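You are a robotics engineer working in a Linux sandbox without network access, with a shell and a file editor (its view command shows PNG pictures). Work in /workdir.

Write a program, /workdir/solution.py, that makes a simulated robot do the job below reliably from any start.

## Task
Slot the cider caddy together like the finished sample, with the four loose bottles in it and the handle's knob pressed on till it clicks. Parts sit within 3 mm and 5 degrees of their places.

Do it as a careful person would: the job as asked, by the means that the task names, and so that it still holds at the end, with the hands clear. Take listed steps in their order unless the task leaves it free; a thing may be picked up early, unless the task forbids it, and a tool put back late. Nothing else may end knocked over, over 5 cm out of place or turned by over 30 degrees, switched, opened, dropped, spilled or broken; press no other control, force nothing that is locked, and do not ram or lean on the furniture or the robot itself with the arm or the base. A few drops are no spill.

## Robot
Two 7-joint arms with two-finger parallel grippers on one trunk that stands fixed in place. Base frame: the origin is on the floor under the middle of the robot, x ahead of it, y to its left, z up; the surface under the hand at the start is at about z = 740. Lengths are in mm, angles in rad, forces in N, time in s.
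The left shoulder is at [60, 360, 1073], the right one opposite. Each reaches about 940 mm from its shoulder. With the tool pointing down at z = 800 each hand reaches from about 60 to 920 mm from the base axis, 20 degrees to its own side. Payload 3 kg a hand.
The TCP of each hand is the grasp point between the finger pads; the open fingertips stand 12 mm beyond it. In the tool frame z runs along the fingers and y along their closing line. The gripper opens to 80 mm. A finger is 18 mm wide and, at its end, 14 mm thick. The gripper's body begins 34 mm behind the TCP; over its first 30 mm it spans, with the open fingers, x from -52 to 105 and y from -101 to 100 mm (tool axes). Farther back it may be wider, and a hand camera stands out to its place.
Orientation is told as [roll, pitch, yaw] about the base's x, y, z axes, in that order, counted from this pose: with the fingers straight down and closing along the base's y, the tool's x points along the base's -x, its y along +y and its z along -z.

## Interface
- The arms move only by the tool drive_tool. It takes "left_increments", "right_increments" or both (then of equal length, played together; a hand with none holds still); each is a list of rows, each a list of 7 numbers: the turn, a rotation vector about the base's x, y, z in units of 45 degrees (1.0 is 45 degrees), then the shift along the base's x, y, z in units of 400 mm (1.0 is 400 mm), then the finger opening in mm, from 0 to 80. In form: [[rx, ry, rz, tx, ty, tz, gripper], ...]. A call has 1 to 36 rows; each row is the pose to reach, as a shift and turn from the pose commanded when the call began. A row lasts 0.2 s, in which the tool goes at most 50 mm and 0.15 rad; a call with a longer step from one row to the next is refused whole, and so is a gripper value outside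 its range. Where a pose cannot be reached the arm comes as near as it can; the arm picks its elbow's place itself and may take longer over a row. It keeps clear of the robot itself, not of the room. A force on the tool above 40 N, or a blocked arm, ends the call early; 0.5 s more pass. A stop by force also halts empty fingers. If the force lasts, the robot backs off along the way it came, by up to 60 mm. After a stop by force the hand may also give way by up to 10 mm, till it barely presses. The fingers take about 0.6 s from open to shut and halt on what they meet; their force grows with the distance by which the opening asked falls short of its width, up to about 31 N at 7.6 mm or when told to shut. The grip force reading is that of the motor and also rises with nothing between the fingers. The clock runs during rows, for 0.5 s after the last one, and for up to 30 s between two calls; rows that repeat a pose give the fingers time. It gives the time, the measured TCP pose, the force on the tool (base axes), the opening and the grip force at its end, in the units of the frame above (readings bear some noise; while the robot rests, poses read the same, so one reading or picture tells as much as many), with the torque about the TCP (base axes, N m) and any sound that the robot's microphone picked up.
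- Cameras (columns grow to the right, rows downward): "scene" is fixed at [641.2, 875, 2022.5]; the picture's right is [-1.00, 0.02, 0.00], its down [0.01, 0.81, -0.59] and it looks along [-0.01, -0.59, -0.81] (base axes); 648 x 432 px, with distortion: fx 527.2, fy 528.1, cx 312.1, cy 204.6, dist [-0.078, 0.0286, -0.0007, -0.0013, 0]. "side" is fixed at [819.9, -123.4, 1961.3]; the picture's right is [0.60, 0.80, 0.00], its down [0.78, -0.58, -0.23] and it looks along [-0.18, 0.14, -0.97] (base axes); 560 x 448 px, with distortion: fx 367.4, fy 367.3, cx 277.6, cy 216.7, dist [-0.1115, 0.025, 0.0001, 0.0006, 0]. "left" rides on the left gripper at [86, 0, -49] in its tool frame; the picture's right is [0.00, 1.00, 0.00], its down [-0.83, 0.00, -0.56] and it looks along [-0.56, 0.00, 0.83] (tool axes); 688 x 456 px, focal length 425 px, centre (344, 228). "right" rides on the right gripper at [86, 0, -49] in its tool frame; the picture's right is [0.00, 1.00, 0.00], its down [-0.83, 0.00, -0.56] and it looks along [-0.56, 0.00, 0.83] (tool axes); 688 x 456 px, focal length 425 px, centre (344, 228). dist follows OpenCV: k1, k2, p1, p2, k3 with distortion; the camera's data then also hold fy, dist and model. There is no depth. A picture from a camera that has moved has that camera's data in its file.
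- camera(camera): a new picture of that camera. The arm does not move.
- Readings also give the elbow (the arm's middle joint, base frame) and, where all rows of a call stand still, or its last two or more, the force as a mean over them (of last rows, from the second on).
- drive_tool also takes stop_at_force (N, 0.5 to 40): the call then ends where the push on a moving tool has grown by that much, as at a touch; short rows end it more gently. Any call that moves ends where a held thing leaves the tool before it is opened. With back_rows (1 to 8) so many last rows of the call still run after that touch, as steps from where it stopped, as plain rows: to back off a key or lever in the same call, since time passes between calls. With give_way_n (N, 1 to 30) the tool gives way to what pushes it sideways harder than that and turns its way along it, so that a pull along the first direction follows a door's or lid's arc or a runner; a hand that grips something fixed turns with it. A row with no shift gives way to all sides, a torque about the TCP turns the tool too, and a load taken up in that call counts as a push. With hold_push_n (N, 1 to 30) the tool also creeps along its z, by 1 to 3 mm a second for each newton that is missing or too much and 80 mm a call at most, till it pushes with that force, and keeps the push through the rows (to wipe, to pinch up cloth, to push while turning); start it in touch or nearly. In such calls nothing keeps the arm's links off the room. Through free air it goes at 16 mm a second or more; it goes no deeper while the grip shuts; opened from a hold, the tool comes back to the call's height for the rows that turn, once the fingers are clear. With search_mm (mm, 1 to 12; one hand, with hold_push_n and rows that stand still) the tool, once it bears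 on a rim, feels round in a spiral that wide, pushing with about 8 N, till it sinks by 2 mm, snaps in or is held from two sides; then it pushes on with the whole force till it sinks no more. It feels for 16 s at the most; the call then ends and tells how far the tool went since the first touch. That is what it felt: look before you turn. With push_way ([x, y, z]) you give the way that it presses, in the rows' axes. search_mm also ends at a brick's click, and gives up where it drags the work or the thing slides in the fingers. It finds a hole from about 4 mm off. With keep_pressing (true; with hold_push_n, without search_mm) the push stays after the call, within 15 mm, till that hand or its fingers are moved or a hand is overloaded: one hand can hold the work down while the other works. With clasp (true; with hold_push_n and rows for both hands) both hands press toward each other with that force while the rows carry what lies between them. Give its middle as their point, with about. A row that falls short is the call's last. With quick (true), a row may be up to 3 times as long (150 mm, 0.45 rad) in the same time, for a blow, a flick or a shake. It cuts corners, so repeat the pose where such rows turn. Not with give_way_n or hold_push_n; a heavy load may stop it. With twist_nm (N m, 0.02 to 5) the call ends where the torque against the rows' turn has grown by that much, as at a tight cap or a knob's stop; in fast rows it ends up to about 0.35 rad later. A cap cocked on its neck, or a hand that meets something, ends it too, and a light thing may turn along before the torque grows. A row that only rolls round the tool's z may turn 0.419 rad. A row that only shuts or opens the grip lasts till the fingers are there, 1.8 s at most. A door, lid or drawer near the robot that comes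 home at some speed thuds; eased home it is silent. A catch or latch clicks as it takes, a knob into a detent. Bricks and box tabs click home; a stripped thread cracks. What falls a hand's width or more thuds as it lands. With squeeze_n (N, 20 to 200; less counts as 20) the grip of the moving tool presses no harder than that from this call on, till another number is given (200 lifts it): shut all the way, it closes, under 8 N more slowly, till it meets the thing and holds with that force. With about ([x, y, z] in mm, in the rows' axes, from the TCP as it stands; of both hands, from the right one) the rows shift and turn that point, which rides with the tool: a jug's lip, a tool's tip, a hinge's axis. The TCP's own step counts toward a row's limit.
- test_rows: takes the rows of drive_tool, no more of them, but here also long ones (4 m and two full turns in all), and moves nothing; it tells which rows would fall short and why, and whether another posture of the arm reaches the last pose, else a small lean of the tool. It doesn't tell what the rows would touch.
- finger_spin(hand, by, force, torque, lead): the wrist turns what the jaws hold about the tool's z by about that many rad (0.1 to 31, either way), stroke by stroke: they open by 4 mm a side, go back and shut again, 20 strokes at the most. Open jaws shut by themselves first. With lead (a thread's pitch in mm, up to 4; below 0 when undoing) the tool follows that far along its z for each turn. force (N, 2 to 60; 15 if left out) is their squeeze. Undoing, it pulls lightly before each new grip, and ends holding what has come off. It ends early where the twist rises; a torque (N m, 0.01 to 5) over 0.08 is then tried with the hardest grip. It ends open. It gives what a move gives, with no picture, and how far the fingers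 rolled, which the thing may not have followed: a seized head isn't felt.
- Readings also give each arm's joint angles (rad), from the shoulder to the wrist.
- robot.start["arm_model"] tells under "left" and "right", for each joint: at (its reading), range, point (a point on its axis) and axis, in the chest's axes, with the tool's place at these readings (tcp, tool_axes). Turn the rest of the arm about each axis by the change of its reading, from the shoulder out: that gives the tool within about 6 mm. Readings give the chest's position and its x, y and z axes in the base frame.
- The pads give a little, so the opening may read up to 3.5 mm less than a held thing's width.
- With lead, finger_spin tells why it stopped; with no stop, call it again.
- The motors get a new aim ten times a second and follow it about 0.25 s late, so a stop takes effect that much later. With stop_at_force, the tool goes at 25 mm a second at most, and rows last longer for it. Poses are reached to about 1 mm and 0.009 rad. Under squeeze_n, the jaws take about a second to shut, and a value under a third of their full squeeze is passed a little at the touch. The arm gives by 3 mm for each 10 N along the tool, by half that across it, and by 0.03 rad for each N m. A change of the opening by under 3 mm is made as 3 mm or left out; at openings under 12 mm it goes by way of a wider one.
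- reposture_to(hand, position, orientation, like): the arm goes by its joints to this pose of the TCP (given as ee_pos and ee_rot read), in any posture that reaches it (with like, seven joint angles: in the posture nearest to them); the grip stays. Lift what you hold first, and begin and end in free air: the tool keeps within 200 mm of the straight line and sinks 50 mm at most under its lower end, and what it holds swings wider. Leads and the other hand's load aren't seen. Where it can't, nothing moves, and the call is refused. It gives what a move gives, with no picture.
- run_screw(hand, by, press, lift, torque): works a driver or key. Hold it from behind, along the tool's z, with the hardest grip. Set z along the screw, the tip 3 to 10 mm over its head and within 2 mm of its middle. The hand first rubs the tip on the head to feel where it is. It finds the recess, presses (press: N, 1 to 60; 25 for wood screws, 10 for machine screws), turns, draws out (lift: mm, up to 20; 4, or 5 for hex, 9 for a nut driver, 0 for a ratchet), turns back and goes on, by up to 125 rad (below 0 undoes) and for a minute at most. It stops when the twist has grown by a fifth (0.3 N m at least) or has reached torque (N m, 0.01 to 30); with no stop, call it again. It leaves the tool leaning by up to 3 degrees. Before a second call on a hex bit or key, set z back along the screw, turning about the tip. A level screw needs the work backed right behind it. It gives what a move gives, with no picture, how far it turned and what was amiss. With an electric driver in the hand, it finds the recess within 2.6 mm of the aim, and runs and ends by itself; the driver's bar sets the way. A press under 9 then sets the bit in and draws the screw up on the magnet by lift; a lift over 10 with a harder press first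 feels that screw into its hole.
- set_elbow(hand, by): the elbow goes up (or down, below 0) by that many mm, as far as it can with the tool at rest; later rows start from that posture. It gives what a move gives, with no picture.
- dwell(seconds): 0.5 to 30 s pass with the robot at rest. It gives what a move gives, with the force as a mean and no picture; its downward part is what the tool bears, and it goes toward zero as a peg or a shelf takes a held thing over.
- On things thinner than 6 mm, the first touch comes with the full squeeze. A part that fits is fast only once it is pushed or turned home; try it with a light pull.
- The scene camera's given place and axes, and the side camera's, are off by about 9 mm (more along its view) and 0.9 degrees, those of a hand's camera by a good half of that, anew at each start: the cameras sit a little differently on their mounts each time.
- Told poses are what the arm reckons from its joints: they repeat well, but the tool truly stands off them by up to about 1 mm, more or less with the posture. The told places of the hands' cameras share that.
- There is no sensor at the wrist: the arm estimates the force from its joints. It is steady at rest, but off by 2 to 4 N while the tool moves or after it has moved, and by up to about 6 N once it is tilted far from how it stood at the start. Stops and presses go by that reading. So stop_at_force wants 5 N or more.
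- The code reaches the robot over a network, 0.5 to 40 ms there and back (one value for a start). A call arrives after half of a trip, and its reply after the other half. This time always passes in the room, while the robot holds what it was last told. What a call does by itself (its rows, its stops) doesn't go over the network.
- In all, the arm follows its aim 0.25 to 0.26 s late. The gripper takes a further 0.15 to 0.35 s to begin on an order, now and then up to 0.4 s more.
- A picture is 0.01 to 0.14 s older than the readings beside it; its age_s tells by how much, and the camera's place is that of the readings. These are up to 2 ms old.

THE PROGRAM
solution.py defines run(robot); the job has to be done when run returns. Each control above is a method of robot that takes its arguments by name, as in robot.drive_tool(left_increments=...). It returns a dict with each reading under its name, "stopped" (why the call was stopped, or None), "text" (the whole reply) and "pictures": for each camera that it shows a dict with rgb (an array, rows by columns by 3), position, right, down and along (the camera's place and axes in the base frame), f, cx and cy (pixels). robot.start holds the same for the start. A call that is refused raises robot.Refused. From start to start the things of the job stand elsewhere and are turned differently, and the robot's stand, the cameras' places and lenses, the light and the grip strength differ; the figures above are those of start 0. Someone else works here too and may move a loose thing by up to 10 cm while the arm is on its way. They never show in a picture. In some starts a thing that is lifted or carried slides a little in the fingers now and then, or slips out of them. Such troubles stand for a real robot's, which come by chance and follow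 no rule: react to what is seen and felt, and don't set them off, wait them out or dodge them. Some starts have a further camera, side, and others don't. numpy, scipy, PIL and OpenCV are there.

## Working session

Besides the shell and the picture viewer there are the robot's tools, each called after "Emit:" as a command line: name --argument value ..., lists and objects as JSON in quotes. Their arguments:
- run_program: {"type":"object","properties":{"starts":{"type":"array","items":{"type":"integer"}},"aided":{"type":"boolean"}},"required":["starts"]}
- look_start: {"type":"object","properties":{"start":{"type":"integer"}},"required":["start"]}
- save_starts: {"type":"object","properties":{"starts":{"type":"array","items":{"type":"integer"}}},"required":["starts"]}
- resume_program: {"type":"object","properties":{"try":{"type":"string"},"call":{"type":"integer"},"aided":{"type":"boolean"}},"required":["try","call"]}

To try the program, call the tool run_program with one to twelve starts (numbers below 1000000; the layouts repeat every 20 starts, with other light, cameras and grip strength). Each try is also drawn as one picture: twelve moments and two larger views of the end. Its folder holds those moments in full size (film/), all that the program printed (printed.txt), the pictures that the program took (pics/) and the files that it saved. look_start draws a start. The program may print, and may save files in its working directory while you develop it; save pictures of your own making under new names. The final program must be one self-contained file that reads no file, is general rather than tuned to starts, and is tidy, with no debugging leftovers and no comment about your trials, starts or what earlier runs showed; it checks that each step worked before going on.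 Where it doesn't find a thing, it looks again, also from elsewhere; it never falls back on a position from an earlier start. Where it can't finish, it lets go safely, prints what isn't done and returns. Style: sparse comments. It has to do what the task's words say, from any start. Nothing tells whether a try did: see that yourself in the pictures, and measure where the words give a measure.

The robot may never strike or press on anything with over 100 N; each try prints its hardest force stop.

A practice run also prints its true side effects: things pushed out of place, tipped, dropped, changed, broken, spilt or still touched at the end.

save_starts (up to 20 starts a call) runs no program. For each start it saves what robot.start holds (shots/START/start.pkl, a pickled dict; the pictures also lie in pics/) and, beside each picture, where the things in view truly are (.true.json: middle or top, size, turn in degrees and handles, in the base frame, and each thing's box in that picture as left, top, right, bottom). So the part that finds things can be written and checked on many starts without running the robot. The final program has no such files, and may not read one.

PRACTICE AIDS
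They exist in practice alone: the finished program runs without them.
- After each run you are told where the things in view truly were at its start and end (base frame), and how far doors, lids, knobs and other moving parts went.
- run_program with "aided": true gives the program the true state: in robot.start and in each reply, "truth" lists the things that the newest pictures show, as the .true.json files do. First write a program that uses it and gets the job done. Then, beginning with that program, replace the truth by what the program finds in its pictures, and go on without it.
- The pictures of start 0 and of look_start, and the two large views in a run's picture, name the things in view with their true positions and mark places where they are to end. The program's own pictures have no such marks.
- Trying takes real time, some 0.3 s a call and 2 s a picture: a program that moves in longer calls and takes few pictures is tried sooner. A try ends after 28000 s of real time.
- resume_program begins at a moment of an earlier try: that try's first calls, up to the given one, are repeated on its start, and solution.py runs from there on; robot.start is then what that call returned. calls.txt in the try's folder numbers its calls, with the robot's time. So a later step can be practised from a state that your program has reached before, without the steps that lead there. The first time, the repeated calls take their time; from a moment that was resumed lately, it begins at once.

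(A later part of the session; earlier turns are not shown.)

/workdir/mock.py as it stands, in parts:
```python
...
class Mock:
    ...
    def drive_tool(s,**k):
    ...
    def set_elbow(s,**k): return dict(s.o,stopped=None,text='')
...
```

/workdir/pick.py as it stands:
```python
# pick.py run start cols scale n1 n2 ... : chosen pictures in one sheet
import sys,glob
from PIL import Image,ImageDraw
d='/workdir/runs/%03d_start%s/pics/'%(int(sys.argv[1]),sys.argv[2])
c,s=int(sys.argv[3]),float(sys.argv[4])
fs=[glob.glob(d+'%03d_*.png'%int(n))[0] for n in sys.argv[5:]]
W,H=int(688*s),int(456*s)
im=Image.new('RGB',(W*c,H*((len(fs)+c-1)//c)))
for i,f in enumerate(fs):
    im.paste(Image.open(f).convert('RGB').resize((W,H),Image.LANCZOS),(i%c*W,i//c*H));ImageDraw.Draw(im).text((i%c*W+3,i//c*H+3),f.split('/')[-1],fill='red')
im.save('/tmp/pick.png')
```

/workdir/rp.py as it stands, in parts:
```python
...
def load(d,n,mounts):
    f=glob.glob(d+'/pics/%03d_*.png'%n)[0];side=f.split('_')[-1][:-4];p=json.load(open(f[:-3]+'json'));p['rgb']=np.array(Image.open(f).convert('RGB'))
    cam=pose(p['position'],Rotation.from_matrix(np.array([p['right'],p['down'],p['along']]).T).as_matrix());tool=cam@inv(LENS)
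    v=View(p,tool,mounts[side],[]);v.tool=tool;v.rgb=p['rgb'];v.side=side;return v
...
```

View /tmp/c.png

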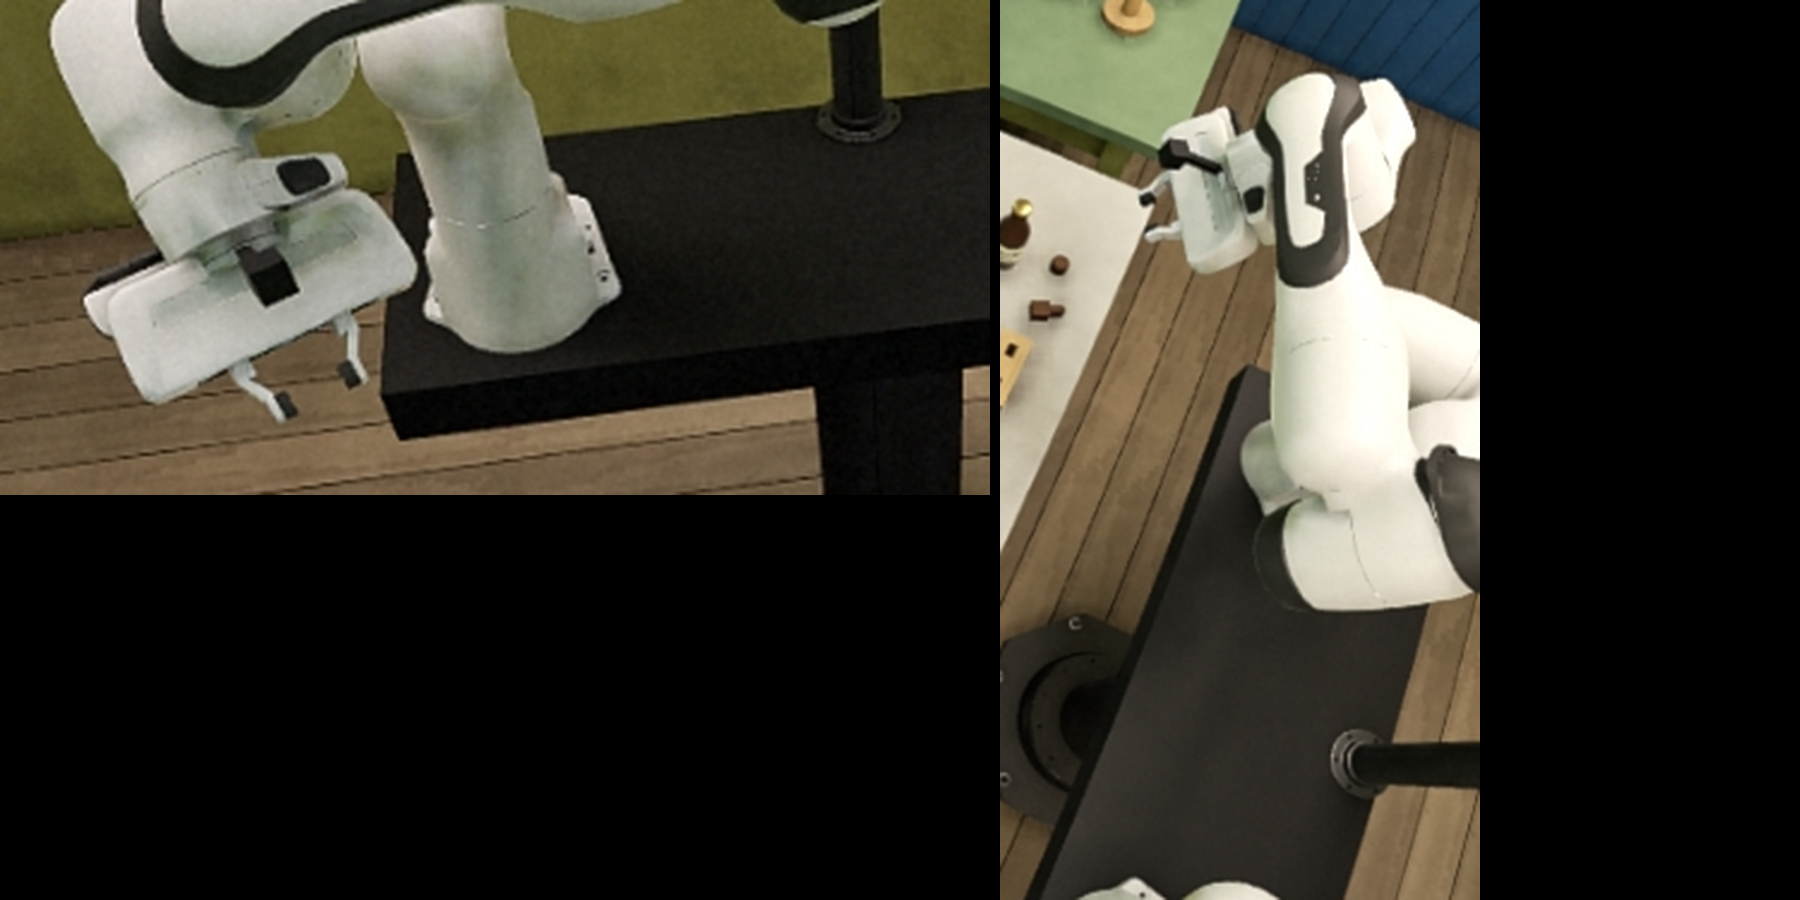

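```bash
cd /workdir && cat > el3.py <<'EOF'
from gp import *
np.set_printoptions(precision=2,suppress=True,linewidth=220)
rows=pickle.load(open('/tmp/el2.pkl','rb'))
q4=np.array([r[9][3] for r in rows]);print([(t,int((q4>t).sum())) for t in(2.5,2.6,2.7,2.75,2.8,2.85,2.9,2.95)])
rows.sort(key=lambda r:-r[9][3])
for r in rows[:25]: print(r[1],r[2],r[3][:5],r[4][0],'elb',r[5].round(),'w %.0f dq %.2f'%(r[7],r[8]),r[9],'model q4 %.2f aw %.1f'%(r[10][3],r[11]))
for f in sorted(glob.glob('runs/*/log.pkl')):
    log=pickle.load(open(f,'rb'))
    for i,(n,k,o) in enumerate(log):
        if o and 'hardest press' in o['text']:
            print(f,i,n,[l for l in o['text'].split('\n') if 'hardest' in l or 'stopped' in l]);break
EOF
python3 el3.py; grep -n "\.feel(\|\.move(\|\.settle(\|\.drive(" solution.py | sed 's/  */ /g' | cut -c1-170
```

```text
[(2.5, 1677), (2.6, 252), (2.7, 85), (2.75, 50), (2.8, 24), (2.85, 18), (2.9, 4), (2.95, 0)]
023_start23 387 drive l elb [-183.  424. 1282.] w 327 dq 0.13 [ 0.43 -1.09  0.54  2.92  0.4   0.88  0.25] model q4 2.93 aw 2.0
028_start103 388 drive l elb [-182.  424. 1283.] w 328 dq 0.13 [ 0.43 -1.09  0.55  2.92  0.39  0.87  0.26] model q4 2.93 aw 2.0
028_start103 407 repos l elb [-182.  424. 1283.] w 328 dq 0.13 [ 0.43 -1.09  0.55  2.92  0.39  0.87  0.26] model q4 2.93 aw 2.0
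028_start103 340 drive r elb [ 157. -290. 1377.] w 280 dq 1.03 [ 0.99  0.13 -0.55  2.9  -1.93  0.92 -0.11] model q4 2.91 aw 2.5
022_start9 730 drive l elb [  25.  380. 1397.] w 344 dq 0.22 [ 0.25 -0.37 -0.13  2.9  -0.08  0.61 -0.67] model q4 2.90 aw 1.9
022_start9 724 drive l elb [  26.  380. 1397.] w 346 dq 0.23 [ 0.25 -0.37 -0.13  2.89 -0.08  0.62 -0.67] model q4 2.89 aw 1.9
022_start9 731 drive l elb [  25.  380. 1397.] w 346 dq 0.23 [ 0.26 -0.37 -0.13  2.89 -0.07  0.62 -0.68] model q4 2.89 aw 1.9
023_start23 338 drive r elb [ 165. -303. 1377.] w 286 dq 0.64 [ 0.62  0.12 -0.17  2.89 -1.89  0.96 -0.14] model q4 2.90 aw 2.5
022_start9 729 drive l elb [  26.  380. 1397.] w 347 dq 0.23 [ 0.25 -0.37 -0.13  2.89 -0.08  0.62 -0.67] model q4 2.89 aw 1.8
023_start21 433 drive l elb [-257.  353. 1150.] w 319 dq 0.33 [ 0.17 -1.5   0.83  2.89  0.69  1.28  0.37] model q4 2.93 aw 2.0
023_start21 413 drive l elb [  -3.  428. 1386.] w 350 dq 0.48 [ 0.76 -0.54 -0.07  2.87 -0.4   0.45  0.67] model q4 2.88 aw 2.0
023_start21 414 drive l elb [  -4.  429. 1386.] w 350 dq 0.48 [ 0.76 -0.55 -0.07  2.87 -0.4   0.46  0.67] model q4 2.88 aw 1.9
015_start1 478 drive l elb [ -18.  320. 1388.] w 355 dq 0.32 [ 0.16 -0.42  0.68  2.86  0.27  0.26  0.26] model q4 2.87 aw 2.7
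022_start9 732 drive l elb [  38.  376. 1398.] w 357 dq 0.25 [ 0.27 -0.33 -0.12  2.86 -0.06  0.61 -0.66] model q4 2.86 aw 1.7
022_start9 735 drive l elb [  38.  376. 1398.] w 357 dq 0.25 [ 0.27 -0.33 -0.12  2.86 -0.06  0.61 -0.66] model q4 2.86 aw 1.7
022_start9 736 drive l elb [  37.  376. 1398.] w 357 dq 0.25 [ 0.27 -0.34 -0.11  2.86 -0.07  0.62 -0.64] model q4 2.86 aw 1.7
022_start9 737 drive l elb [  37.  376. 1398.] w 357 dq 0.25 [ 0.27 -0.34 -0.11  2.86 -0.07  0.62 -0.64] model q4 2.86 aw 1.7
023_start21 398 drive l elb [  37.  378. 1398.] w 353 dq 0.43 [ 0.65 -0.34 -0.01  2.85 -0.48  0.26  0.73] model q4 2.87 aw 2.8
023_start23 340 drive r elb [ 195. -293. 1362.] w 300 dq 0.64 [ 0.57  0.23 -0.21  2.83 -2.02  0.96 -0.07] model q4 2.85 aw 2.4
021_start4 439 drive l elb [-239.  394. 1199.] w 345 dq 0.20 [ 0.32 -1.34  0.86  2.82  0.6   1.21  0.61] model q4 2.84 aw 1.7
028_start103 342 drive r elb [ 183. -266. 1360.] w 299 dq 1.01 [ 0.94  0.26 -0.56  2.82 -2.02  0.86 -0.03] model q4 2.85 aw 2.4
023_start23 347 drive r elb [ 185. -313. 1371.] w 299 dq 0.69 [ 0.55  0.17 -0.31  2.81 -2.13  0.9  -0.14] model q4 2.83 aw 2.4
023_start23 342 drive r elb [ 208. -291. 1356.] w 307 dq 0.63 [ 0.55  0.27 -0.22  2.8  -2.08  0.95 -0.04] model q4 2.82 aw 2.4
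023_start23 344 drive r elb [ 208. -292. 1356.] w 306 dq 0.64 [ 0.55  0.27 -0.23  2.8  -2.09  0.94 -0.05] model q4 2.82 aw 2.4
023_start23 343 drive r elb [ 208. -291. 1356.] w 309 dq 0.63 [ 0.55  0.27 -0.23  2.8  -2.07  0.95 -0.06] model q4 2.81 aw 2.3
1007: reply = self.drive(self.paced(waypoints, speed))
1009: reply = self.drive([self.aim] * 3)
1017: self.move(T, speed=12)
1022: self.drive([pose(self.aim[:3, 3] + (T - self.T)[:3, 3], T[:3, :3] @ self.T[:3, :3].T @ self.aim[:3, :3])])
1027: return bool(self.drive([shifted(self.aim, by * k / count) for k in range(1, count + 1)], stop_at_force=force)["stopped"])
1031: self.drive([self.aim] * 2)
1168: self.move(*route, speed=30 if self.held else 44, opening=opening)
1264: arm.move(shifted(arm.T, Z * max(0, 1100 - arm.T[2, 3])))
1958: arm.settle(backed(tool, 24))
1959: if arm.feel((tool - arm.T)[:3, 3], 7) and gap(arm.T, tool)[0] > 3:
1977: arm.move(backed(thing.T @ grasp.T, back), speed=16)
1996: taker.move(backed(tool, 50), speed=12)
1999: giver.move(backed(giver.T, 75), speed=10)
2008: plan.arm.move(shifted(plan.arm.T, 40 * Z), speed=10)
2051: arm.move(shifted(arm.T, 40 * Z), speed=8)
2078: arm.settle(low)
2079: arm.feel(Z * (TABLE - 8 - thing.lowest), 6, 1.5)
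2123: arm.settle(shifted(tool, 8 * Z))
2124: if arm.feel(-11 * Z, 6, 1.5):
2125: arm.drive([shifted(arm.T, -2.5 * Z)] * 2)
2126: arm.feel(by, 16)
2128: arm.feel(40 * Z, 30, 5)
2147: plan.arm.feel(by * [1, 1, 0], 12, 2)
2348: arm.settle(tool)
2360: arm.feel(-11 * Z, 6, 1.0)
2361: arm.settle(shifted(arm.T, 0.2 * Z))
2365: arm.feel(home + extra * self.inward(seat), force, 2.5)
2377: arm.feel(self.short(seat, arm.held, step) * self.inward(seat), 10)
2397: arm.feel((self.tool_for(arm, seat, twin, step + aside) - arm.T)[:3, 3], 7)
2404: arm.move(self.tool_for(arm, seat, twin, self.way(seat)[0]), speed=6)
2423: other.move(stand(off, yaw), speed=10)
2425: other.settle(stand(off, yaw))
2426: other.feel(-off * out, 10, 2)
2429: arm.move(shifted(arm.T, 12 * side * self.floor.T[:3, 0]), speed=4)
2430: arm.move(shifted(arm.T, 45 * Z), speed=12)
2451: arm.settle(home)
2455: reply = arm.drive(arm.paced([self.tool_for(arm, seat, twin, -5 * inward)], 2), stop_at_force=8)
2499: arm.settle(self.tool_for(arm, seat, twin, -back * self.inward(seat)))
2558: arm.feel(40 * Z, 10, 5)
2577: arm.feel(-50 * arm.T[:3, 2], 10, 5)
2578: arm.feel(Z * max(1, TABLE + 260 - arm.T[2, 3]), 10, 5)
2625: arm.feel(Z * (TABLE - arm.T[2, 3]), 6)
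```

```bash
cd /workdir && cat > solution.py <<'EOF'
def show(tag, r):
    print(tag, r["right_ee_pos"], r["right_joint angles"], r["right_elbow"], r["right_force"], r["stopped"], [l for l in r["text"].split("\n") if "hardest" in l])
def step(robot, dz, n=1):
    return robot.drive_tool(right_increments=[[0, 0, 0, 0, 0, dz * (k + 1) / n / 400, 38] for k in range(n)])
def run(robot):
    show("down", step(robot, -60, 12))
    for k in range(22):
        r = step(robot, 4)
        show("up", r)
        if r["stopped"] or abs(r["right_force"][0]) + abs(r["right_force"][1]) + abs(r["right_force"][2]) > 14:
            break
    robot.camera(camera="scene"); robot.camera(camera="side")
    show("down", step(robot, -70, 14))
    for k in range(2):
        show("elbow", robot.set_elbow(hand="right", by=150))
    for k in range(12):
        r = step(robot, 6)
        show("up", r)
        if r["stopped"]:
            break
    robot.camera(camera="scene"); robot.camera(camera="side")
EOF
```

```text
(no output)
```

Emit:
resume_program --try "runs/031_start110" --call 403

```text
start 110: the program ran to its end; ended at 715 s after 42 calls; force stops 0; side effects: none; picture: runs/033_start110/film.png
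truly, at the start (base frame, mm): caddy floor middle [659.0, -69.0, 754.0], turned 58.0 degrees; caddy divider middle [791.0, 130.0, 778.0], turned 17.0 degrees; caddy divider middle [707.0, -315.0, 778.0], turned 0.0 degrees; caddy end middle [758.0, 235.0, 849.0], turned 17.0 degrees; locking peg middle [501.0, 20.0, 766.0], turned 108.0 degrees; caddy rail middle [774.0, 182.0, 773.0], turned 17.0 degrees; caddy end middle [706.0, -425.0, 849.0], turned 0.0 degrees; locking peg middle [562.0, -415.0, 766.0], turned 110.0 degrees; caddy rail middle [707.0, -370.0, 773.0], turned 0.0 degrees; pear cider bottle middle [759.0, 360.0, 806.0], turned 39.0 degrees; pear cider bottle middle [530.0, 371.0, 806.0], turned 173.0 degrees; pear cider bottle middle [703.0, -497.0, 806.0], turned 170.0 degrees; pear cider bottle middle [574.0, -484.0, 806.0], turned -167.0 degrees; caddy handle middle [535.0, 227.0, 764.0], turned 20.0 degrees; handle knob middle [489.0, -506.0, 751.0], turned 35.0 degrees; key holder middle [500.0, -290.0, 755.0], turned -90.0 degrees
truly, at the end (base frame, mm): caddy floor middle [578.0, -35.0, 754.0], turned 77.0 degrees; caddy divider middle [579.0, -35.0, 798.0], turned -103.0 degrees; caddy divider middle [579.0, -35.0, 798.0], turned -13.0 degrees; caddy end middle [596.0, 36.0, 841.0], turned -12.0 degrees; locking peg middle [599.0, 52.0, 770.0], turned 168.0 degrees; caddy rail middle [774.0, 182.0, 773.0], turned 17.0 degrees; caddy end middle [561.0, -110.0, 841.0], turned -9.0 degrees; locking peg middle [476.0, -420.0, 750.0], turned 115.0 degrees; caddy rail middle [707.0, -370.0, 773.0], turned 0.0 degrees; pear cider bottle middle [577.0, 496.0, 806.0], turned 54.0 degrees; pear cider bottle middle [530.0, 371.0, 806.0],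 turned 173.0 degrees; pear cider bottle middle [703.0, -497.0, 806.0], turned 170.0 degrees; pear cider bottle middle [574.0, -484.0, 806.0], turned -167.0 degrees; caddy handle middle [535.0, 227.0, 764.0], turned 20.0 degrees; handle knob middle [489.0, -506.0, 751.0], turned 35.0 degrees; key holder middle [500.0, -290.0, 755.0], turned -90.0 degrees
one ['hardest press of base, trunk or arm so far: 42 N']
elbow [415.4, -449.5, 957.5] [1.834, 0.768, -2.194, 2.955, 1.719, 1.127, 1.03] [77.0, -163.8, 1334.0] [-1.1, 0.3, 1.1] None ['hardest press of base, trunk or arm so far: 42 N']
elbow [415.1, -449.6, 957.6] [2.48, 0.478, -2.824, 2.948, 1.559, 0.688, 1.0] [16.1, -293.1, 1390.0] [-1.2, 0.1, 1.9] None ['hardest press of base, trunk or arm so far: 42 N']
up [415.3, -449.7, 963.2] [2.475, 0.501, -2.82, 2.95, 1.536, 0.7, 1.026] [11.0, -287.9, 1388.2] [-2.2, 1.3, 0.3] None ['hardest press of base, trunk or arm so far: 42 N']
up [415.3, -449.6, 970.1] [2.424, 0.536, -2.775, 2.951, 1.52, 0.735, 1.059] [8.0, -275.1, 1384.0] [-0.9, 1.4, 0.0] None ['hardest press of base, trunk or arm so far: 42 N']
up [415.2, -449.4, 975.4] [2.388, 0.564, -2.742, 2.953, 1.511, 0.763, 1.084] [5.9, -265.1, 1381.1] [-0.9, 0.7, 0.0] None ['hardest press of base, trunk or arm so far: 42 N']
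up [415.3, -449.3, 981.4] [2.36, 0.59, -2.721, 2.953, 1.497, 0.787, 1.108] [3.1, -256.0, 1376.8] [-1.5, 2.2, -0.8] None ['hardest press of base, trunk or arm so far: 42 N']
up [415.5, -449.2, 987.7] [2.33, 0.621, -2.695, 2.951, 1.484, 0.819, 1.134] [1.1, -246.0, 1372.9] [-0.4, 0.2, 1.0] None ['hardest press of base, trunk or arm so far: 42 N']
up [415.1, -449.3, 993.9] [2.299, 0.651, -2.672, 2.951, 1.471, 0.85, 1.155] [0.1, -235.9, 1368.9] [-0.9, 0.7, 1.3] None ['hardest press of base, trunk or arm so far: 42 N']
up [415.1, -449.1, 999.9] [2.265, 0.681, -2.649, 2.95, 1.463, 0.883, 1.176] [-0.9, -226.1, 1363.8] [-0.4, 1.8, 1.4] None ['hardest press of base, trunk or arm so far: 42 N']
up [415.0, -449.4, 1006.1] [2.234, 0.71, -2.628, 2.946, 1.452, 0.916, 1.196] [-0.9, -216.2, 1359.1] [-1.4, 1.6, 1.3] None ['hardest press of base, trunk or arm so far: 42 N']
up [415.0, -449.2, 1011.4] [2.204, 0.738, -2.608, 2.944, 1.447, 0.949, 1.211] [-1.0, -205.8, 1354.9] [-2.7, -0.4, 1.0] None ['hardest press of base, trunk or arm so far: 42 N']
up [415.1, -449.4, 1017.6] [2.173, 0.768, -2.592, 2.939, 1.438, 0.986, 1.23] [-0.0, -195.8, 1349.1] [-1.5, -0.2, 0.5] None ['hardest press of base, trunk or arm so far: 42 N']
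up [415.0, -449.3, 1024.1] [2.145, 0.799, -2.574, 2.936, 1.433, 1.021, 1.246] [0.9, -186.8, 1343.1] [-0.6, -0.3, 1.5] None ['hardest press of base, trunk or arm so far: 42 N']
up [414.8, -449.5, 1029.9] [2.114, 0.827, -2.559, 2.929, 1.428, 1.058, 1.262] [2.9, -177.0, 1337.9] [-0.4, -0.2, 1.9] None ['hardest press of base, trunk or arm so far: 42 N']
```

```bash
cd /workdir && cp final_030.py solution.py; cat runs/033_start110/printed.txt | cut -c1-330; ls runs/033_start110/pics | tail -8
```

```text
down [415.5, -449.3, 939.5] [1.529, 1.253, -1.836, 2.986, 1.986, 1.63, 1.114] [151.9, -69.9, 1192.0] [-0.6, -0.6, 1.2] None ['hardest press of base, trunk or arm so far: 42 N']
up [415.5, -449.1, 943.9] [1.532, 1.26, -1.852, 2.986, 1.972, 1.634, 1.122] [149.8, -69.1, 1192.1] [0.2, -0.1, -0.6] None ['hardest press of base, trunk or arm so far: 42 N']
up [415.4, -449.3, 947.3] [1.532, 1.276, -1.861, 2.986, 1.965, 1.649, 1.133] [150.0, -68.0, 1188.0] [0.9, -0.2, -0.2] None ['hardest press of base, trunk or arm so far: 42 N']
up [415.3, -449.4, 952.0] [1.534, 1.281, -1.878, 2.986, 1.951, 1.653, 1.14] [149.0, -67.1, 1187.0] [1.1, 0.4, -0.4] None ['hardest press of base, trunk or arm so far: 42 N']
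up [415.3, -449.5, 956.0] [1.538, 1.286, -1.894, 2.985, 1.937, 1.656, 1.145] [147.9, -66.9, 1187.1] [1.1, -0.2, -1.0] None ['hardest press of base, trunk or arm so far: 42 N']
up [415.3, -449.6, 959.4] [1.539, 1.29, -1.908, 2.983, 1.925, 1.66, 1.152] [147.1, -67.0, 1187.0] [0.3, 0.6, -2.1] None ['hardest press of base, trunk or arm so far: 42 N']
up [415.0, -449.4, 963.8] [1.541, 1.295, -1.923, 2.981, 1.911, 1.665, 1.159] [146.0, -66.0, 1187.0] [-0.8, -0.6, -1.7] None ['hardest press of base, trunk or arm so far: 42 N']
up [415.1, -449.4, 967.9] [1.545, 1.3, -1.939, 2.981, 1.899, 1.669, 1.166] [145.0, -66.0, 1186.1] [-0.5, 0.4, -1.8] None ['hardest press of base, trunk or arm so far: 42 N']
up [414.8, -449.6, 972.0] [1.545, 1.304, -1.955, 2.978, 1.885, 1.672, 1.173] [143.8, -64.9, 1186.1] [-1.2, 0.7, -1.8] None ['hardest press of base, trunk or arm so far: 42 N']
up [414.9, -449.6, 975.6] [1.546, 1.307, -1.967, 2.976, 1.874, 1.676, 1.178] [143.0, -65.1, 1185.9] [-1.1, 0.2, -0.7] None ['hardest press of base, trunk or arm so far: 42 N']
up [414.9, -449.7, 979.7] [1.546, 1.312, -1.983, 2.974, 1.859, 1.681, 1.185] [143.0, -65.1, 1185.9] [-0.2, 1.1, 0.2] None ['hardest press of base, trunk or arm so far: 42 N']
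up [415.0, -449.8, 983.5] [1.548, 1.316, -1.997, 2.971, 1.848, 1.684, 1.19] [142.0, -64.9, 1186.0] [-0.4, 0.1, 0.4] None ['hardest press of base, trunk or arm so far: 42 N']
up [415.3, -449.4, 988.0] [1.55, 1.321, -2.011, 2.969, 1.836, 1.688, 1.199] [140.9, -64.0, 1184.9] [-1.2, 0.6, 0.7] None ['hardest press of base, trunk or arm so far: 42 N']
up [415.1, -449.3, 991.9] [1.55, 1.325, -2.026, 2.965, 1.822, 1.693, 1.206] [140.0, -64.0, 1185.0] [-0.9, 0.3, 1.1] None ['hardest press of base, trunk or arm so far: 42 N']
up [415.3, -449.2, 996.0] [1.55, 1.328, -2.039, 2.962, 1.81, 1.696, 1.211] [140.0, -64.0, 1185.0] [-0.1, 0.7, 0.1] None ['hardest press of base, trunk or arm so far: 42 N']
up [415.1, -449.4, 999.9] [1.55, 1.332, -2.053, 2.958, 1.798, 1.702, 1.218] [139.1, -63.9, 1185.1] [0.7, 0.6, 0.0] None ['hardest press of base, trunk or arm so far: 42 N']
up [415.1, -449.3, 1003.6] [1.55, 1.335, -2.065, 2.957, 1.787, 1.705, 1.223] [139.1, -63.1, 1185.0] [0.5, 1.0, -0.8] None ['hardest press of base, trunk or arm so far: 42 N']
up [415.2, -449.4, 1007.9] [1.55, 1.339, -2.08, 2.953, 1.775, 1.709, 1.23] [138.1, -63.0, 1185.0] [0.2, 0.5, -0.9] None ['hardest press of base, trunk or arm so far: 42 N']
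up [415.0, -449.5, 1011.6] [1.545, 1.351, -2.087, 2.95, 1.768, 1.724, 1.236] [140.0, -62.0, 1182.1] [1.1, 0.5, -1.0] None ['hardest press of base, trunk or arm so far: 42 N']
up [415.0, -449.4, 1015.8] [1.543, 1.354, -2.103, 2.946, 1.756, 1.73, 1.243] [139.0, -61.8, 1182.0] [0.6, 0.2, -1.7] None ['hardest press of base, trunk or arm so far: 42 N']
up [414.8, -449.5, 1020.0] [1.541, 1.356, -2.115, 2.941, 1.744, 1.733, 1.248] [139.0, -61.8, 1182.0] [0.8, 1.2, -0.9] None ['hardest press of base, trunk or arm so far: 42 N']
up [415.1, -449.5, 1023.9] [1.541, 1.36, -2.129, 2.936, 1.733, 1.738, 1.253] [139.0, -61.8, 1182.0] [-0.1, 0.9, -0.5] None ['hardest press of base, trunk or arm so far: 42 N']
up [415.0, -449.5, 1028.0] [1.539, 1.361, -2.142, 2.932, 1.721, 1.742, 1.26] [139.0, -62.9, 1182.0] [-1.0, -0.2, -1.2] None ['hardest press of base, trunk or arm so far: 42 N']
down [415.5, -449.2, 957.6] [1.539, 1.285, -1.901, 2.983, 1.932, 1.656, 1.148] [146.9, -67.0, 1188.1] [-0.6, 1.0, 2.2] None ['hardest press of base, trunk or arm so far: 42 N']
elbow [415.4, -449.5, 957.5] [1.834, 0.768, -2.194, 2.955, 1.719, 1.127, 1.03] [77.0, -163.8, 1334.0] [-1.1, 0.3, 1.1] None ['hardest press of base, trunk or arm so far: 42 N']
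elbow [415.1, -449.6, 957.6] [2.48, 0.478, -2.824, 2.948, 1.559, 0.688, 1.0] [16.1, -293.1, 1390.0] [-1.2, 0.1, 1.9] None ['hardest press of base, trunk or arm so far: 42 N']
up [415.3, -449.7, 963.2] [2.475, 0.501, -2.82, 2.95, 1.536, 0.7, 1.026] [11.0, -287.9, 1388.2] [-2.2, 1.3, 0.3] None ['hardest press of base, trunk or arm so far: 42 N']
up [415.3, -449.6, 970.1] [2.424, 0.536, -2.775, 2.951, 1.52, 0.735, 1.059] [8.0, -275.1, 1384.0] [-0.9, 1.4, 0.0] None ['hardest press of base, trunk or arm so far: 42 N']
up [415.2, -449.4, 975.4] [2.388, 0.564, -2.742, 2.953, 1.511, 0.763, 1.084] [5.9, -265.1, 1381.1] [-0.9, 0.7, 0.0] None ['hardest press of base, trunk or arm so far: 42 N']
up [415.3, -449.3, 981.4] [2.36, 0.59, -2.721, 2.953, 1.497, 0.787, 1.108] [3.1, -256.0, 1376.8] [-1.5, 2.2, -0.8] None ['hardest press of base, trunk or arm so far: 42 N']
up [415.5, -449.2, 987.7] [2.33, 0.621, -2.695, 2.951, 1.484, 0.819, 1.134] [1.1, -246.0, 1372.9] [-0.4, 0.2, 1.0] None ['hardest press of base, trunk or arm so far: 42 N']
up [415.1, -449.3, 993.9] [2.299, 0.651, -2.672, 2.951, 1.471, 0.85, 1.155] [0.1, -235.9, 1368.9] [-0.9, 0.7, 1.3] None ['hardest press of base, trunk or arm so far: 42 N']
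up [415.1, -449.1, 999.9] [2.265, 0.681, -2.649, 2.95, 1.463, 0.883, 1.176] [-0.9, -226.1, 1363.8] [-0.4, 1.8, 1.4] None ['hardest press of base, trunk or arm so far: 42 N']
up [415.0, -449.4, 1006.1] [2.234, 0.71, -2.628, 2.946, 1.452, 0.916, 1.196] [-0.9, -216.2, 1359.1] [-1.4, 1.6, 1.3] None ['hardest press of base, trunk or arm so far: 42 N']
up [415.0, -449.2, 1011.4] [2.204, 0.738, -2.608, 2.944, 1.447, 0.949, 1.211] [-1.0, -205.8, 1354.9] [-2.7, -0.4, 1.0] None ['hardest press of base, trunk or arm so far: 42 N']
up [415.1, -449.4, 1017.6] [2.173, 0.768, -2.592, 2.939, 1.438, 0.986, 1.23] [-0.0, -195.8, 1349.1] [-1.5, -0.2, 0.5] None ['hardest press of base, trunk or arm so far: 42 N']
up [415.0, -449.3, 1024.1] [2.145, 0.799, -2.574, 2.936, 1.433, 1.021, 1.246] [0.9, -186.8, 1343.1] [-0.6, -0.3, 1.5] None ['hardest press of base, trunk or arm so far: 42 N']
up [414.8, -449.5, 1029.9] [2.114, 0.827, -2.559, 2.929, 1.428, 1.058, 1.262] [2.9, -177.0, 1337.9] [-0.4, -0.2, 1.9] None ['hardest press of base, trunk or arm so far: 42 N']
471_scene.json
471_scene.png
472_side.json
472_side.png
488_scene.json
488_scene.png
489_side.json
489_side.png
```

```bash
cd /workdir && cat > solution.py <<'EOF'
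def show(tag, r):
    print(tag, r["right_ee_pos"], r["right_joint angles"], r["right_elbow"], r["right_force"], r["stopped"], [l[-6:] for l in r["text"].split("\n") if "hardest" in l])
def step(robot, dz, n=1):
    return robot.drive_tool(right_increments=[[0, 0, 0, 0, 0, dz * (k + 1) / n / 400, 38] for k in range(n)])
def run(robot):
    show("start", robot.start)
    robot.camera(camera="scene"); robot.camera(camera="side")
    for k in range(13):
        r = step(robot, 10, 2)
        show("up", r)
        if r["stopped"]:
            break
    robot.camera(camera="scene"); robot.camera(camera="side")
EOF
```

```text
(no output)
```

Emit:
resume_program --try "runs/031_start110" --call 402

```text
start 110: the program ran to its end; ended at 687 s after 17 calls; force stops 0; side effects: none; picture: runs/034_start110/film.png
truly, at the start (base frame, mm): caddy floor middle [659.0, -69.0, 754.0], turned 58.0 degrees; caddy divider middle [791.0, 130.0, 778.0], turned 17.0 degrees; caddy divider middle [707.0, -315.0, 778.0], turned 0.0 degrees; caddy end middle [758.0, 235.0, 849.0], turned 17.0 degrees; locking peg middle [501.0, 20.0, 766.0], turned 108.0 degrees; caddy rail middle [774.0, 182.0, 773.0], turned 17.0 degrees; caddy end middle [706.0, -425.0, 849.0], turned 0.0 degrees; locking peg middle [562.0, -415.0, 766.0], turned 110.0 degrees; caddy rail middle [707.0, -370.0, 773.0], turned 0.0 degrees; pear cider bottle middle [759.0, 360.0, 806.0], turned 39.0 degrees; pear cider bottle middle [530.0, 371.0, 806.0], turned 173.0 degrees; pear cider bottle middle [703.0, -497.0, 806.0], turned 170.0 degrees; pear cider bottle middle [574.0, -484.0, 806.0], turned -167.0 degrees; caddy handle middle [535.0, 227.0, 764.0], turned 20.0 degrees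; handle knob middle [489.0, -506.0, 751.0], turned 35.0 degrees; key holder middle [500.0, -290.0, 755.0], turned -90.0 degrees
truly, at the end (base frame, mm): caddy floor middle [578.0, -35.0, 754.0], turned 77.0 degrees; caddy divider middle [579.0, -35.0, 798.0], turned -103.0 degrees; caddy divider middle [579.0, -35.0, 798.0], turned -13.0 degrees; caddy end middle [596.0, 36.0, 841.0], turned -12.0 degrees; locking peg middle [599.0, 52.0, 770.0], turned 168.0 degrees; caddy rail middle [774.0, 182.0, 773.0], turned 17.0 degrees; caddy end middle [561.0, -110.0, 841.0], turned -9.0 degrees; locking peg middle [476.0, -420.0, 750.0], turned 115.0 degrees; caddy rail middle [707.0, -370.0, 773.0], turned 0.0 degrees; pear cider bottle middle [577.0, 496.0, 806.0], turned 54.0 degrees; pear cider bottle middle [530.0, 371.0, 806.0], turned 173.0 degrees; pear cider bottle middle [703.0, -497.0, 806.0], turned 170.0 degrees; pear cider bottle middle [574.0, -484.0, 806.0], turned -167.0 degrees; caddy handle middle [535.0, 227.0, 764.0], turned 20.0 degrees; handle knob middle [489.0, -506.0, 751.0], turned 35.0 degrees; key holder middle [500.0, -290.0, 755.0], turned -90.0 degrees
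start [415.5, -449.3, 865.3] [1.403, 1.164, -1.532, 2.962, 2.224, 1.581, 0.967] [189.9, -85.9, 1194.8] [-1.1, 3.2, 1.7] None [': 42 N']
up [415.1, -449.3, 874.1] [1.426, 1.169, -1.573, 2.969, 2.194, 1.581, 0.984] [183.9, -83.9, 1196.0] [-1.7, 1.7, 2.1] None [': 42 N']
up [415.0, -449.2, 884.5] [1.447, 1.178, -1.616, 2.976, 2.161, 1.587, 1.004] [177.8, -82.1, 1197.1] [-1.6, 0.5, -0.2] None [': 42 N']
up [414.9, -449.6, 895.0] [1.468, 1.189, -1.66, 2.981, 2.126, 1.59, 1.023] [172.0, -80.0, 1197.0] [-2.1, 1.2, -0.9] None [': 42 N']
up [414.8, -449.4, 905.2] [1.484, 1.211, -1.696, 2.985, 2.1, 1.607, 1.047] [167.0, -76.1, 1194.0] [-1.0, 0.4, -0.9] None [': 42 N']
up [415.0, -449.5, 915.0] [1.497, 1.223, -1.738, 2.986, 2.066, 1.613, 1.066] [161.9, -73.9, 1193.1] [-0.6, 0.1, 0.9] None [': 42 N']
up [415.1, -449.5, 924.6] [1.511, 1.236, -1.777, 2.988, 2.035, 1.62, 1.086] [158.1, -72.0, 1193.0] [-0.7, -0.5, -1.0] None [': 42 N']
up [415.0, -449.5, 934.9] [1.524, 1.248, -1.817, 2.988, 2.002, 1.627, 1.105] [154.0, -71.0, 1192.0] [0.1, 0.2, -1.4] None [': 42 N']
up [415.0, -448.7, 945.4] [1.532, 1.272, -1.855, 2.988, 1.97, 1.646, 1.127] [150.0, -68.0, 1188.1] [-1.0, 1.6, -0.5] None [': 42 N']
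up [414.8, -449.1, 954.5] [1.541, 1.283, -1.888, 2.986, 1.943, 1.653, 1.143] [146.8, -66.9, 1187.1] [-1.4, 0.3, -1.2] None [': 42 N']
up [414.6, -449.2, 964.6] [1.545, 1.295, -1.929, 2.983, 1.908, 1.663, 1.161] [145.0, -66.1, 1186.9] [0.5, 1.1, -1.5] None [': 42 N']
up [415.0, -449.2, 974.3] [1.548, 1.306, -1.963, 2.978, 1.876, 1.674, 1.176] [143.0, -65.1, 1186.1] [0.7, 0.7, -1.1] None [': 42 N']
up [414.6, -449.4, 985.0] [1.552, 1.318, -2.004, 2.971, 1.843, 1.684, 1.194] [141.0, -64.1, 1185.9] [-0.2, -0.7, -1.3] None [': 42 N']
up [415.8, -449.5, 995.3] [1.55, 1.325, -2.035, 2.96, 1.813, 1.693, 1.21] [140.0, -63.9, 1186.1] [0.0, 0.2, -0.3] None [': 42 N']
```

```bash
cd /workdir && cp final_030.py solution.py; cat runs/034_start110/printed.txt | cut -c1-330; ls runs/034_start110/pics | tail -8
```

```text
start [415.5, -449.3, 865.3] [1.403, 1.164, -1.532, 2.962, 2.224, 1.581, 0.967] [189.9, -85.9, 1194.8] [-1.1, 3.2, 1.7] None [': 42 N']
up [415.1, -449.3, 874.1] [1.426, 1.169, -1.573, 2.969, 2.194, 1.581, 0.984] [183.9, -83.9, 1196.0] [-1.7, 1.7, 2.1] None [': 42 N']
up [415.0, -449.2, 884.5] [1.447, 1.178, -1.616, 2.976, 2.161, 1.587, 1.004] [177.8, -82.1, 1197.1] [-1.6, 0.5, -0.2] None [': 42 N']
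up [414.9, -449.6, 895.0] [1.468, 1.189, -1.66, 2.981, 2.126, 1.59, 1.023] [172.0, -80.0, 1197.0] [-2.1, 1.2, -0.9] None [': 42 N']
up [414.8, -449.4, 905.2] [1.484, 1.211, -1.696, 2.985, 2.1, 1.607, 1.047] [167.0, -76.1, 1194.0] [-1.0, 0.4, -0.9] None [': 42 N']
up [415.0, -449.5, 915.0] [1.497, 1.223, -1.738, 2.986, 2.066, 1.613, 1.066] [161.9, -73.9, 1193.1] [-0.6, 0.1, 0.9] None [': 42 N']
up [415.1, -449.5, 924.6] [1.511, 1.236, -1.777, 2.988, 2.035, 1.62, 1.086] [158.1, -72.0, 1193.0] [-0.7, -0.5, -1.0] None [': 42 N']
up [415.0, -449.5, 934.9] [1.524, 1.248, -1.817, 2.988, 2.002, 1.627, 1.105] [154.0, -71.0, 1192.0] [0.1, 0.2, -1.4] None [': 42 N']
up [415.0, -448.7, 945.4] [1.532, 1.272, -1.855, 2.988, 1.97, 1.646, 1.127] [150.0, -68.0, 1188.1] [-1.0, 1.6, -0.5] None [': 42 N']
up [414.8, -449.1, 954.5] [1.541, 1.283, -1.888, 2.986, 1.943, 1.653, 1.143] [146.8, -66.9, 1187.1] [-1.4, 0.3, -1.2] None [': 42 N']
up [414.6, -449.2, 964.6] [1.545, 1.295, -1.929, 2.983, 1.908, 1.663, 1.161] [145.0, -66.1, 1186.9] [0.5, 1.1, -1.5] None [': 42 N']
up [415.0, -449.2, 974.3] [1.548, 1.306, -1.963, 2.978, 1.876, 1.674, 1.176] [143.0, -65.1, 1186.1] [0.7, 0.7, -1.1] None [': 42 N']
up [414.6, -449.4, 985.0] [1.552, 1.318, -2.004, 2.971, 1.843, 1.684, 1.194] [141.0, -64.1, 1185.9] [-0.2, -0.7, -1.3] None [': 42 N']
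up [415.8, -449.5, 995.3] [1.55, 1.325, -2.035, 2.96, 1.813, 1.693, 1.21] [140.0, -63.9, 1186.1] [0.0, 0.2, -0.3] None [': 42 N']
446_scene.json
446_scene.png
447_side.json
447_side.png
461_scene.json
461_scene.png
462_side.json
462_side.png
```

```bash
cd /workdir && cat > solution.py <<'EOF'
def run(robot):
    print(robot.start["text"])
    robot.camera(camera="scene"); robot.camera(camera="side"); robot.camera(camera="right")
EOF
```

```text
(no output)
```

Emit:
resume_program --try "runs/031_start110" --call 388

```text
start 110: the program ran to its end; ended at 652 s after 3 calls; force stops 0; side effects: caddy key2 is still touched; caddy end2 is still touched; picture: runs/035_start110/film.png
truly, at the start (base frame, mm): caddy floor middle [659.0, -69.0, 754.0], turned 58.0 degrees; caddy divider middle [791.0, 130.0, 778.0], turned 17.0 degrees; caddy divider middle [707.0, -315.0, 778.0], turned 0.0 degrees; caddy end middle [758.0, 235.0, 849.0], turned 17.0 degrees; locking peg middle [501.0, 20.0, 766.0], turned 108.0 degrees; caddy rail middle [774.0, 182.0, 773.0], turned 17.0 degrees; caddy end middle [706.0, -425.0, 849.0], turned 0.0 degrees; locking peg middle [562.0, -415.0, 766.0], turned 110.0 degrees; caddy rail middle [707.0, -370.0, 773.0], turned 0.0 degrees; pear cider bottle middle [759.0, 360.0, 806.0], turned 39.0 degrees; pear cider bottle middle [530.0, 371.0, 806.0], turned 173.0 degrees; pear cider bottle middle [703.0, -497.0, 806.0], turned 170.0 degrees; pear cider bottle middle [574.0, -484.0, 806.0], turned -167.0 degrees; caddy handle middle [535.0, 227.0, 764.0], turned 20.0 degrees; handle knob middle [489.0, -506.0, 751.0], turned 35.0 degrees; key holder middle [500.0, -290.0, 755.0], turned -90.0 degrees
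truly, at the end (base frame, mm): caddy floor middle [578.0, -35.0, 754.0], turned 77.0 degrees; caddy divider middle [579.0, -35.0, 798.0], turned -103.0 degrees; caddy divider middle [579.0, -35.0, 798.0], turned -13.0 degrees; caddy end middle [596.0, 36.0, 841.0], turned -12.0 degrees; locking peg middle [599.0, 52.0, 770.0], turned 168.0 degrees; caddy rail middle [774.0, 182.0, 773.0], turned 17.0 degrees; caddy end middle [561.0, -110.0, 841.0], turned -9.0 degrees; locking peg middle [492.0, -332.0, 846.0], turned -62.0 degrees; caddy rail middle [707.0, -370.0, 773.0], turned 0.0 degrees; pear cider bottle middle [577.0, 496.0, 806.0], turned 54.0 degrees; pear cider bottle middle [530.0, 371.0, 806.0], turned 173.0 degrees; pear cider bottle middle [703.0, -497.0, 806.0], turned 170.0 degrees; pear cider bottle middle [574.0, -484.0, 806.0], turned -167.0 degrees; caddy handle middle [535.0, 227.0, 764.0], turned 20.0 degrees; handle knob middle [489.0, -506.0, 751.0], turned 35.0 degrees; key holder middle [500.0, -290.0, 755.0], turned -90.0 degrees
time_s: 651.9
left_ee_pos: [289.7, 610.4, 1130.2]
left_ee_rot: [0.009, -0.005, -0.002]
left_force: [0.4, 1.3, -0.1]
left_ft_torque: [-0.19, 0.08, -0.03]
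left_width: 80.0
left_gripper_force: 0.0
left_joint angles: [-0.438, -0.744, -0.316, 2.559, -0.223, 1.299, -0.616]
left_elbow: [-93.1, 316.9, 1359.0]
right_ee_pos: [496.2, -329.1, 868.1]
right_ee_rot: [0.004, 0.867, 0.491]
right_force: [1.7, -1.6, 4.6]
right_ft_torque: [0.41, -0.31, 0.11]
right_width: 25.2
right_gripper_force: 40.5
right_joint angles: [1.34, 1.426, -1.405, 1.913, 0.74, 1.822, -1.061]
right_elbow: [210.9, -71.9, 1104.8]
right joints allow a turn about the tool's z of: [3.142, -3.316]
the right forearm leant on something, up to 43 N
chest position: [-0.1, 0.0, 1072.9]
chest axes: [[1.0, 0.0, 0.0002], [0.0, 1.0, 0.0], [-0.0002, 0.0, 1.0]]
hardest press of base, trunk or arm so far: 42 N
stops so far: 1
stopped in row 26 (right hand): the arm was blocked (forearm on something outside); the commanded pose is now the measured one
```

```bash
cd /workdir && cp final_030.py solution.py; ls runs/035_start110/pics | tail -6; python3 pick.py 35 110 2 1.3 $(ls runs/035_start110/pics | grep png | tail -3 | cut -c1-3)
```

```text
432_scene.json
432_scene.png
433_side.json
433_side.png
434_right.json
434_right.png
```

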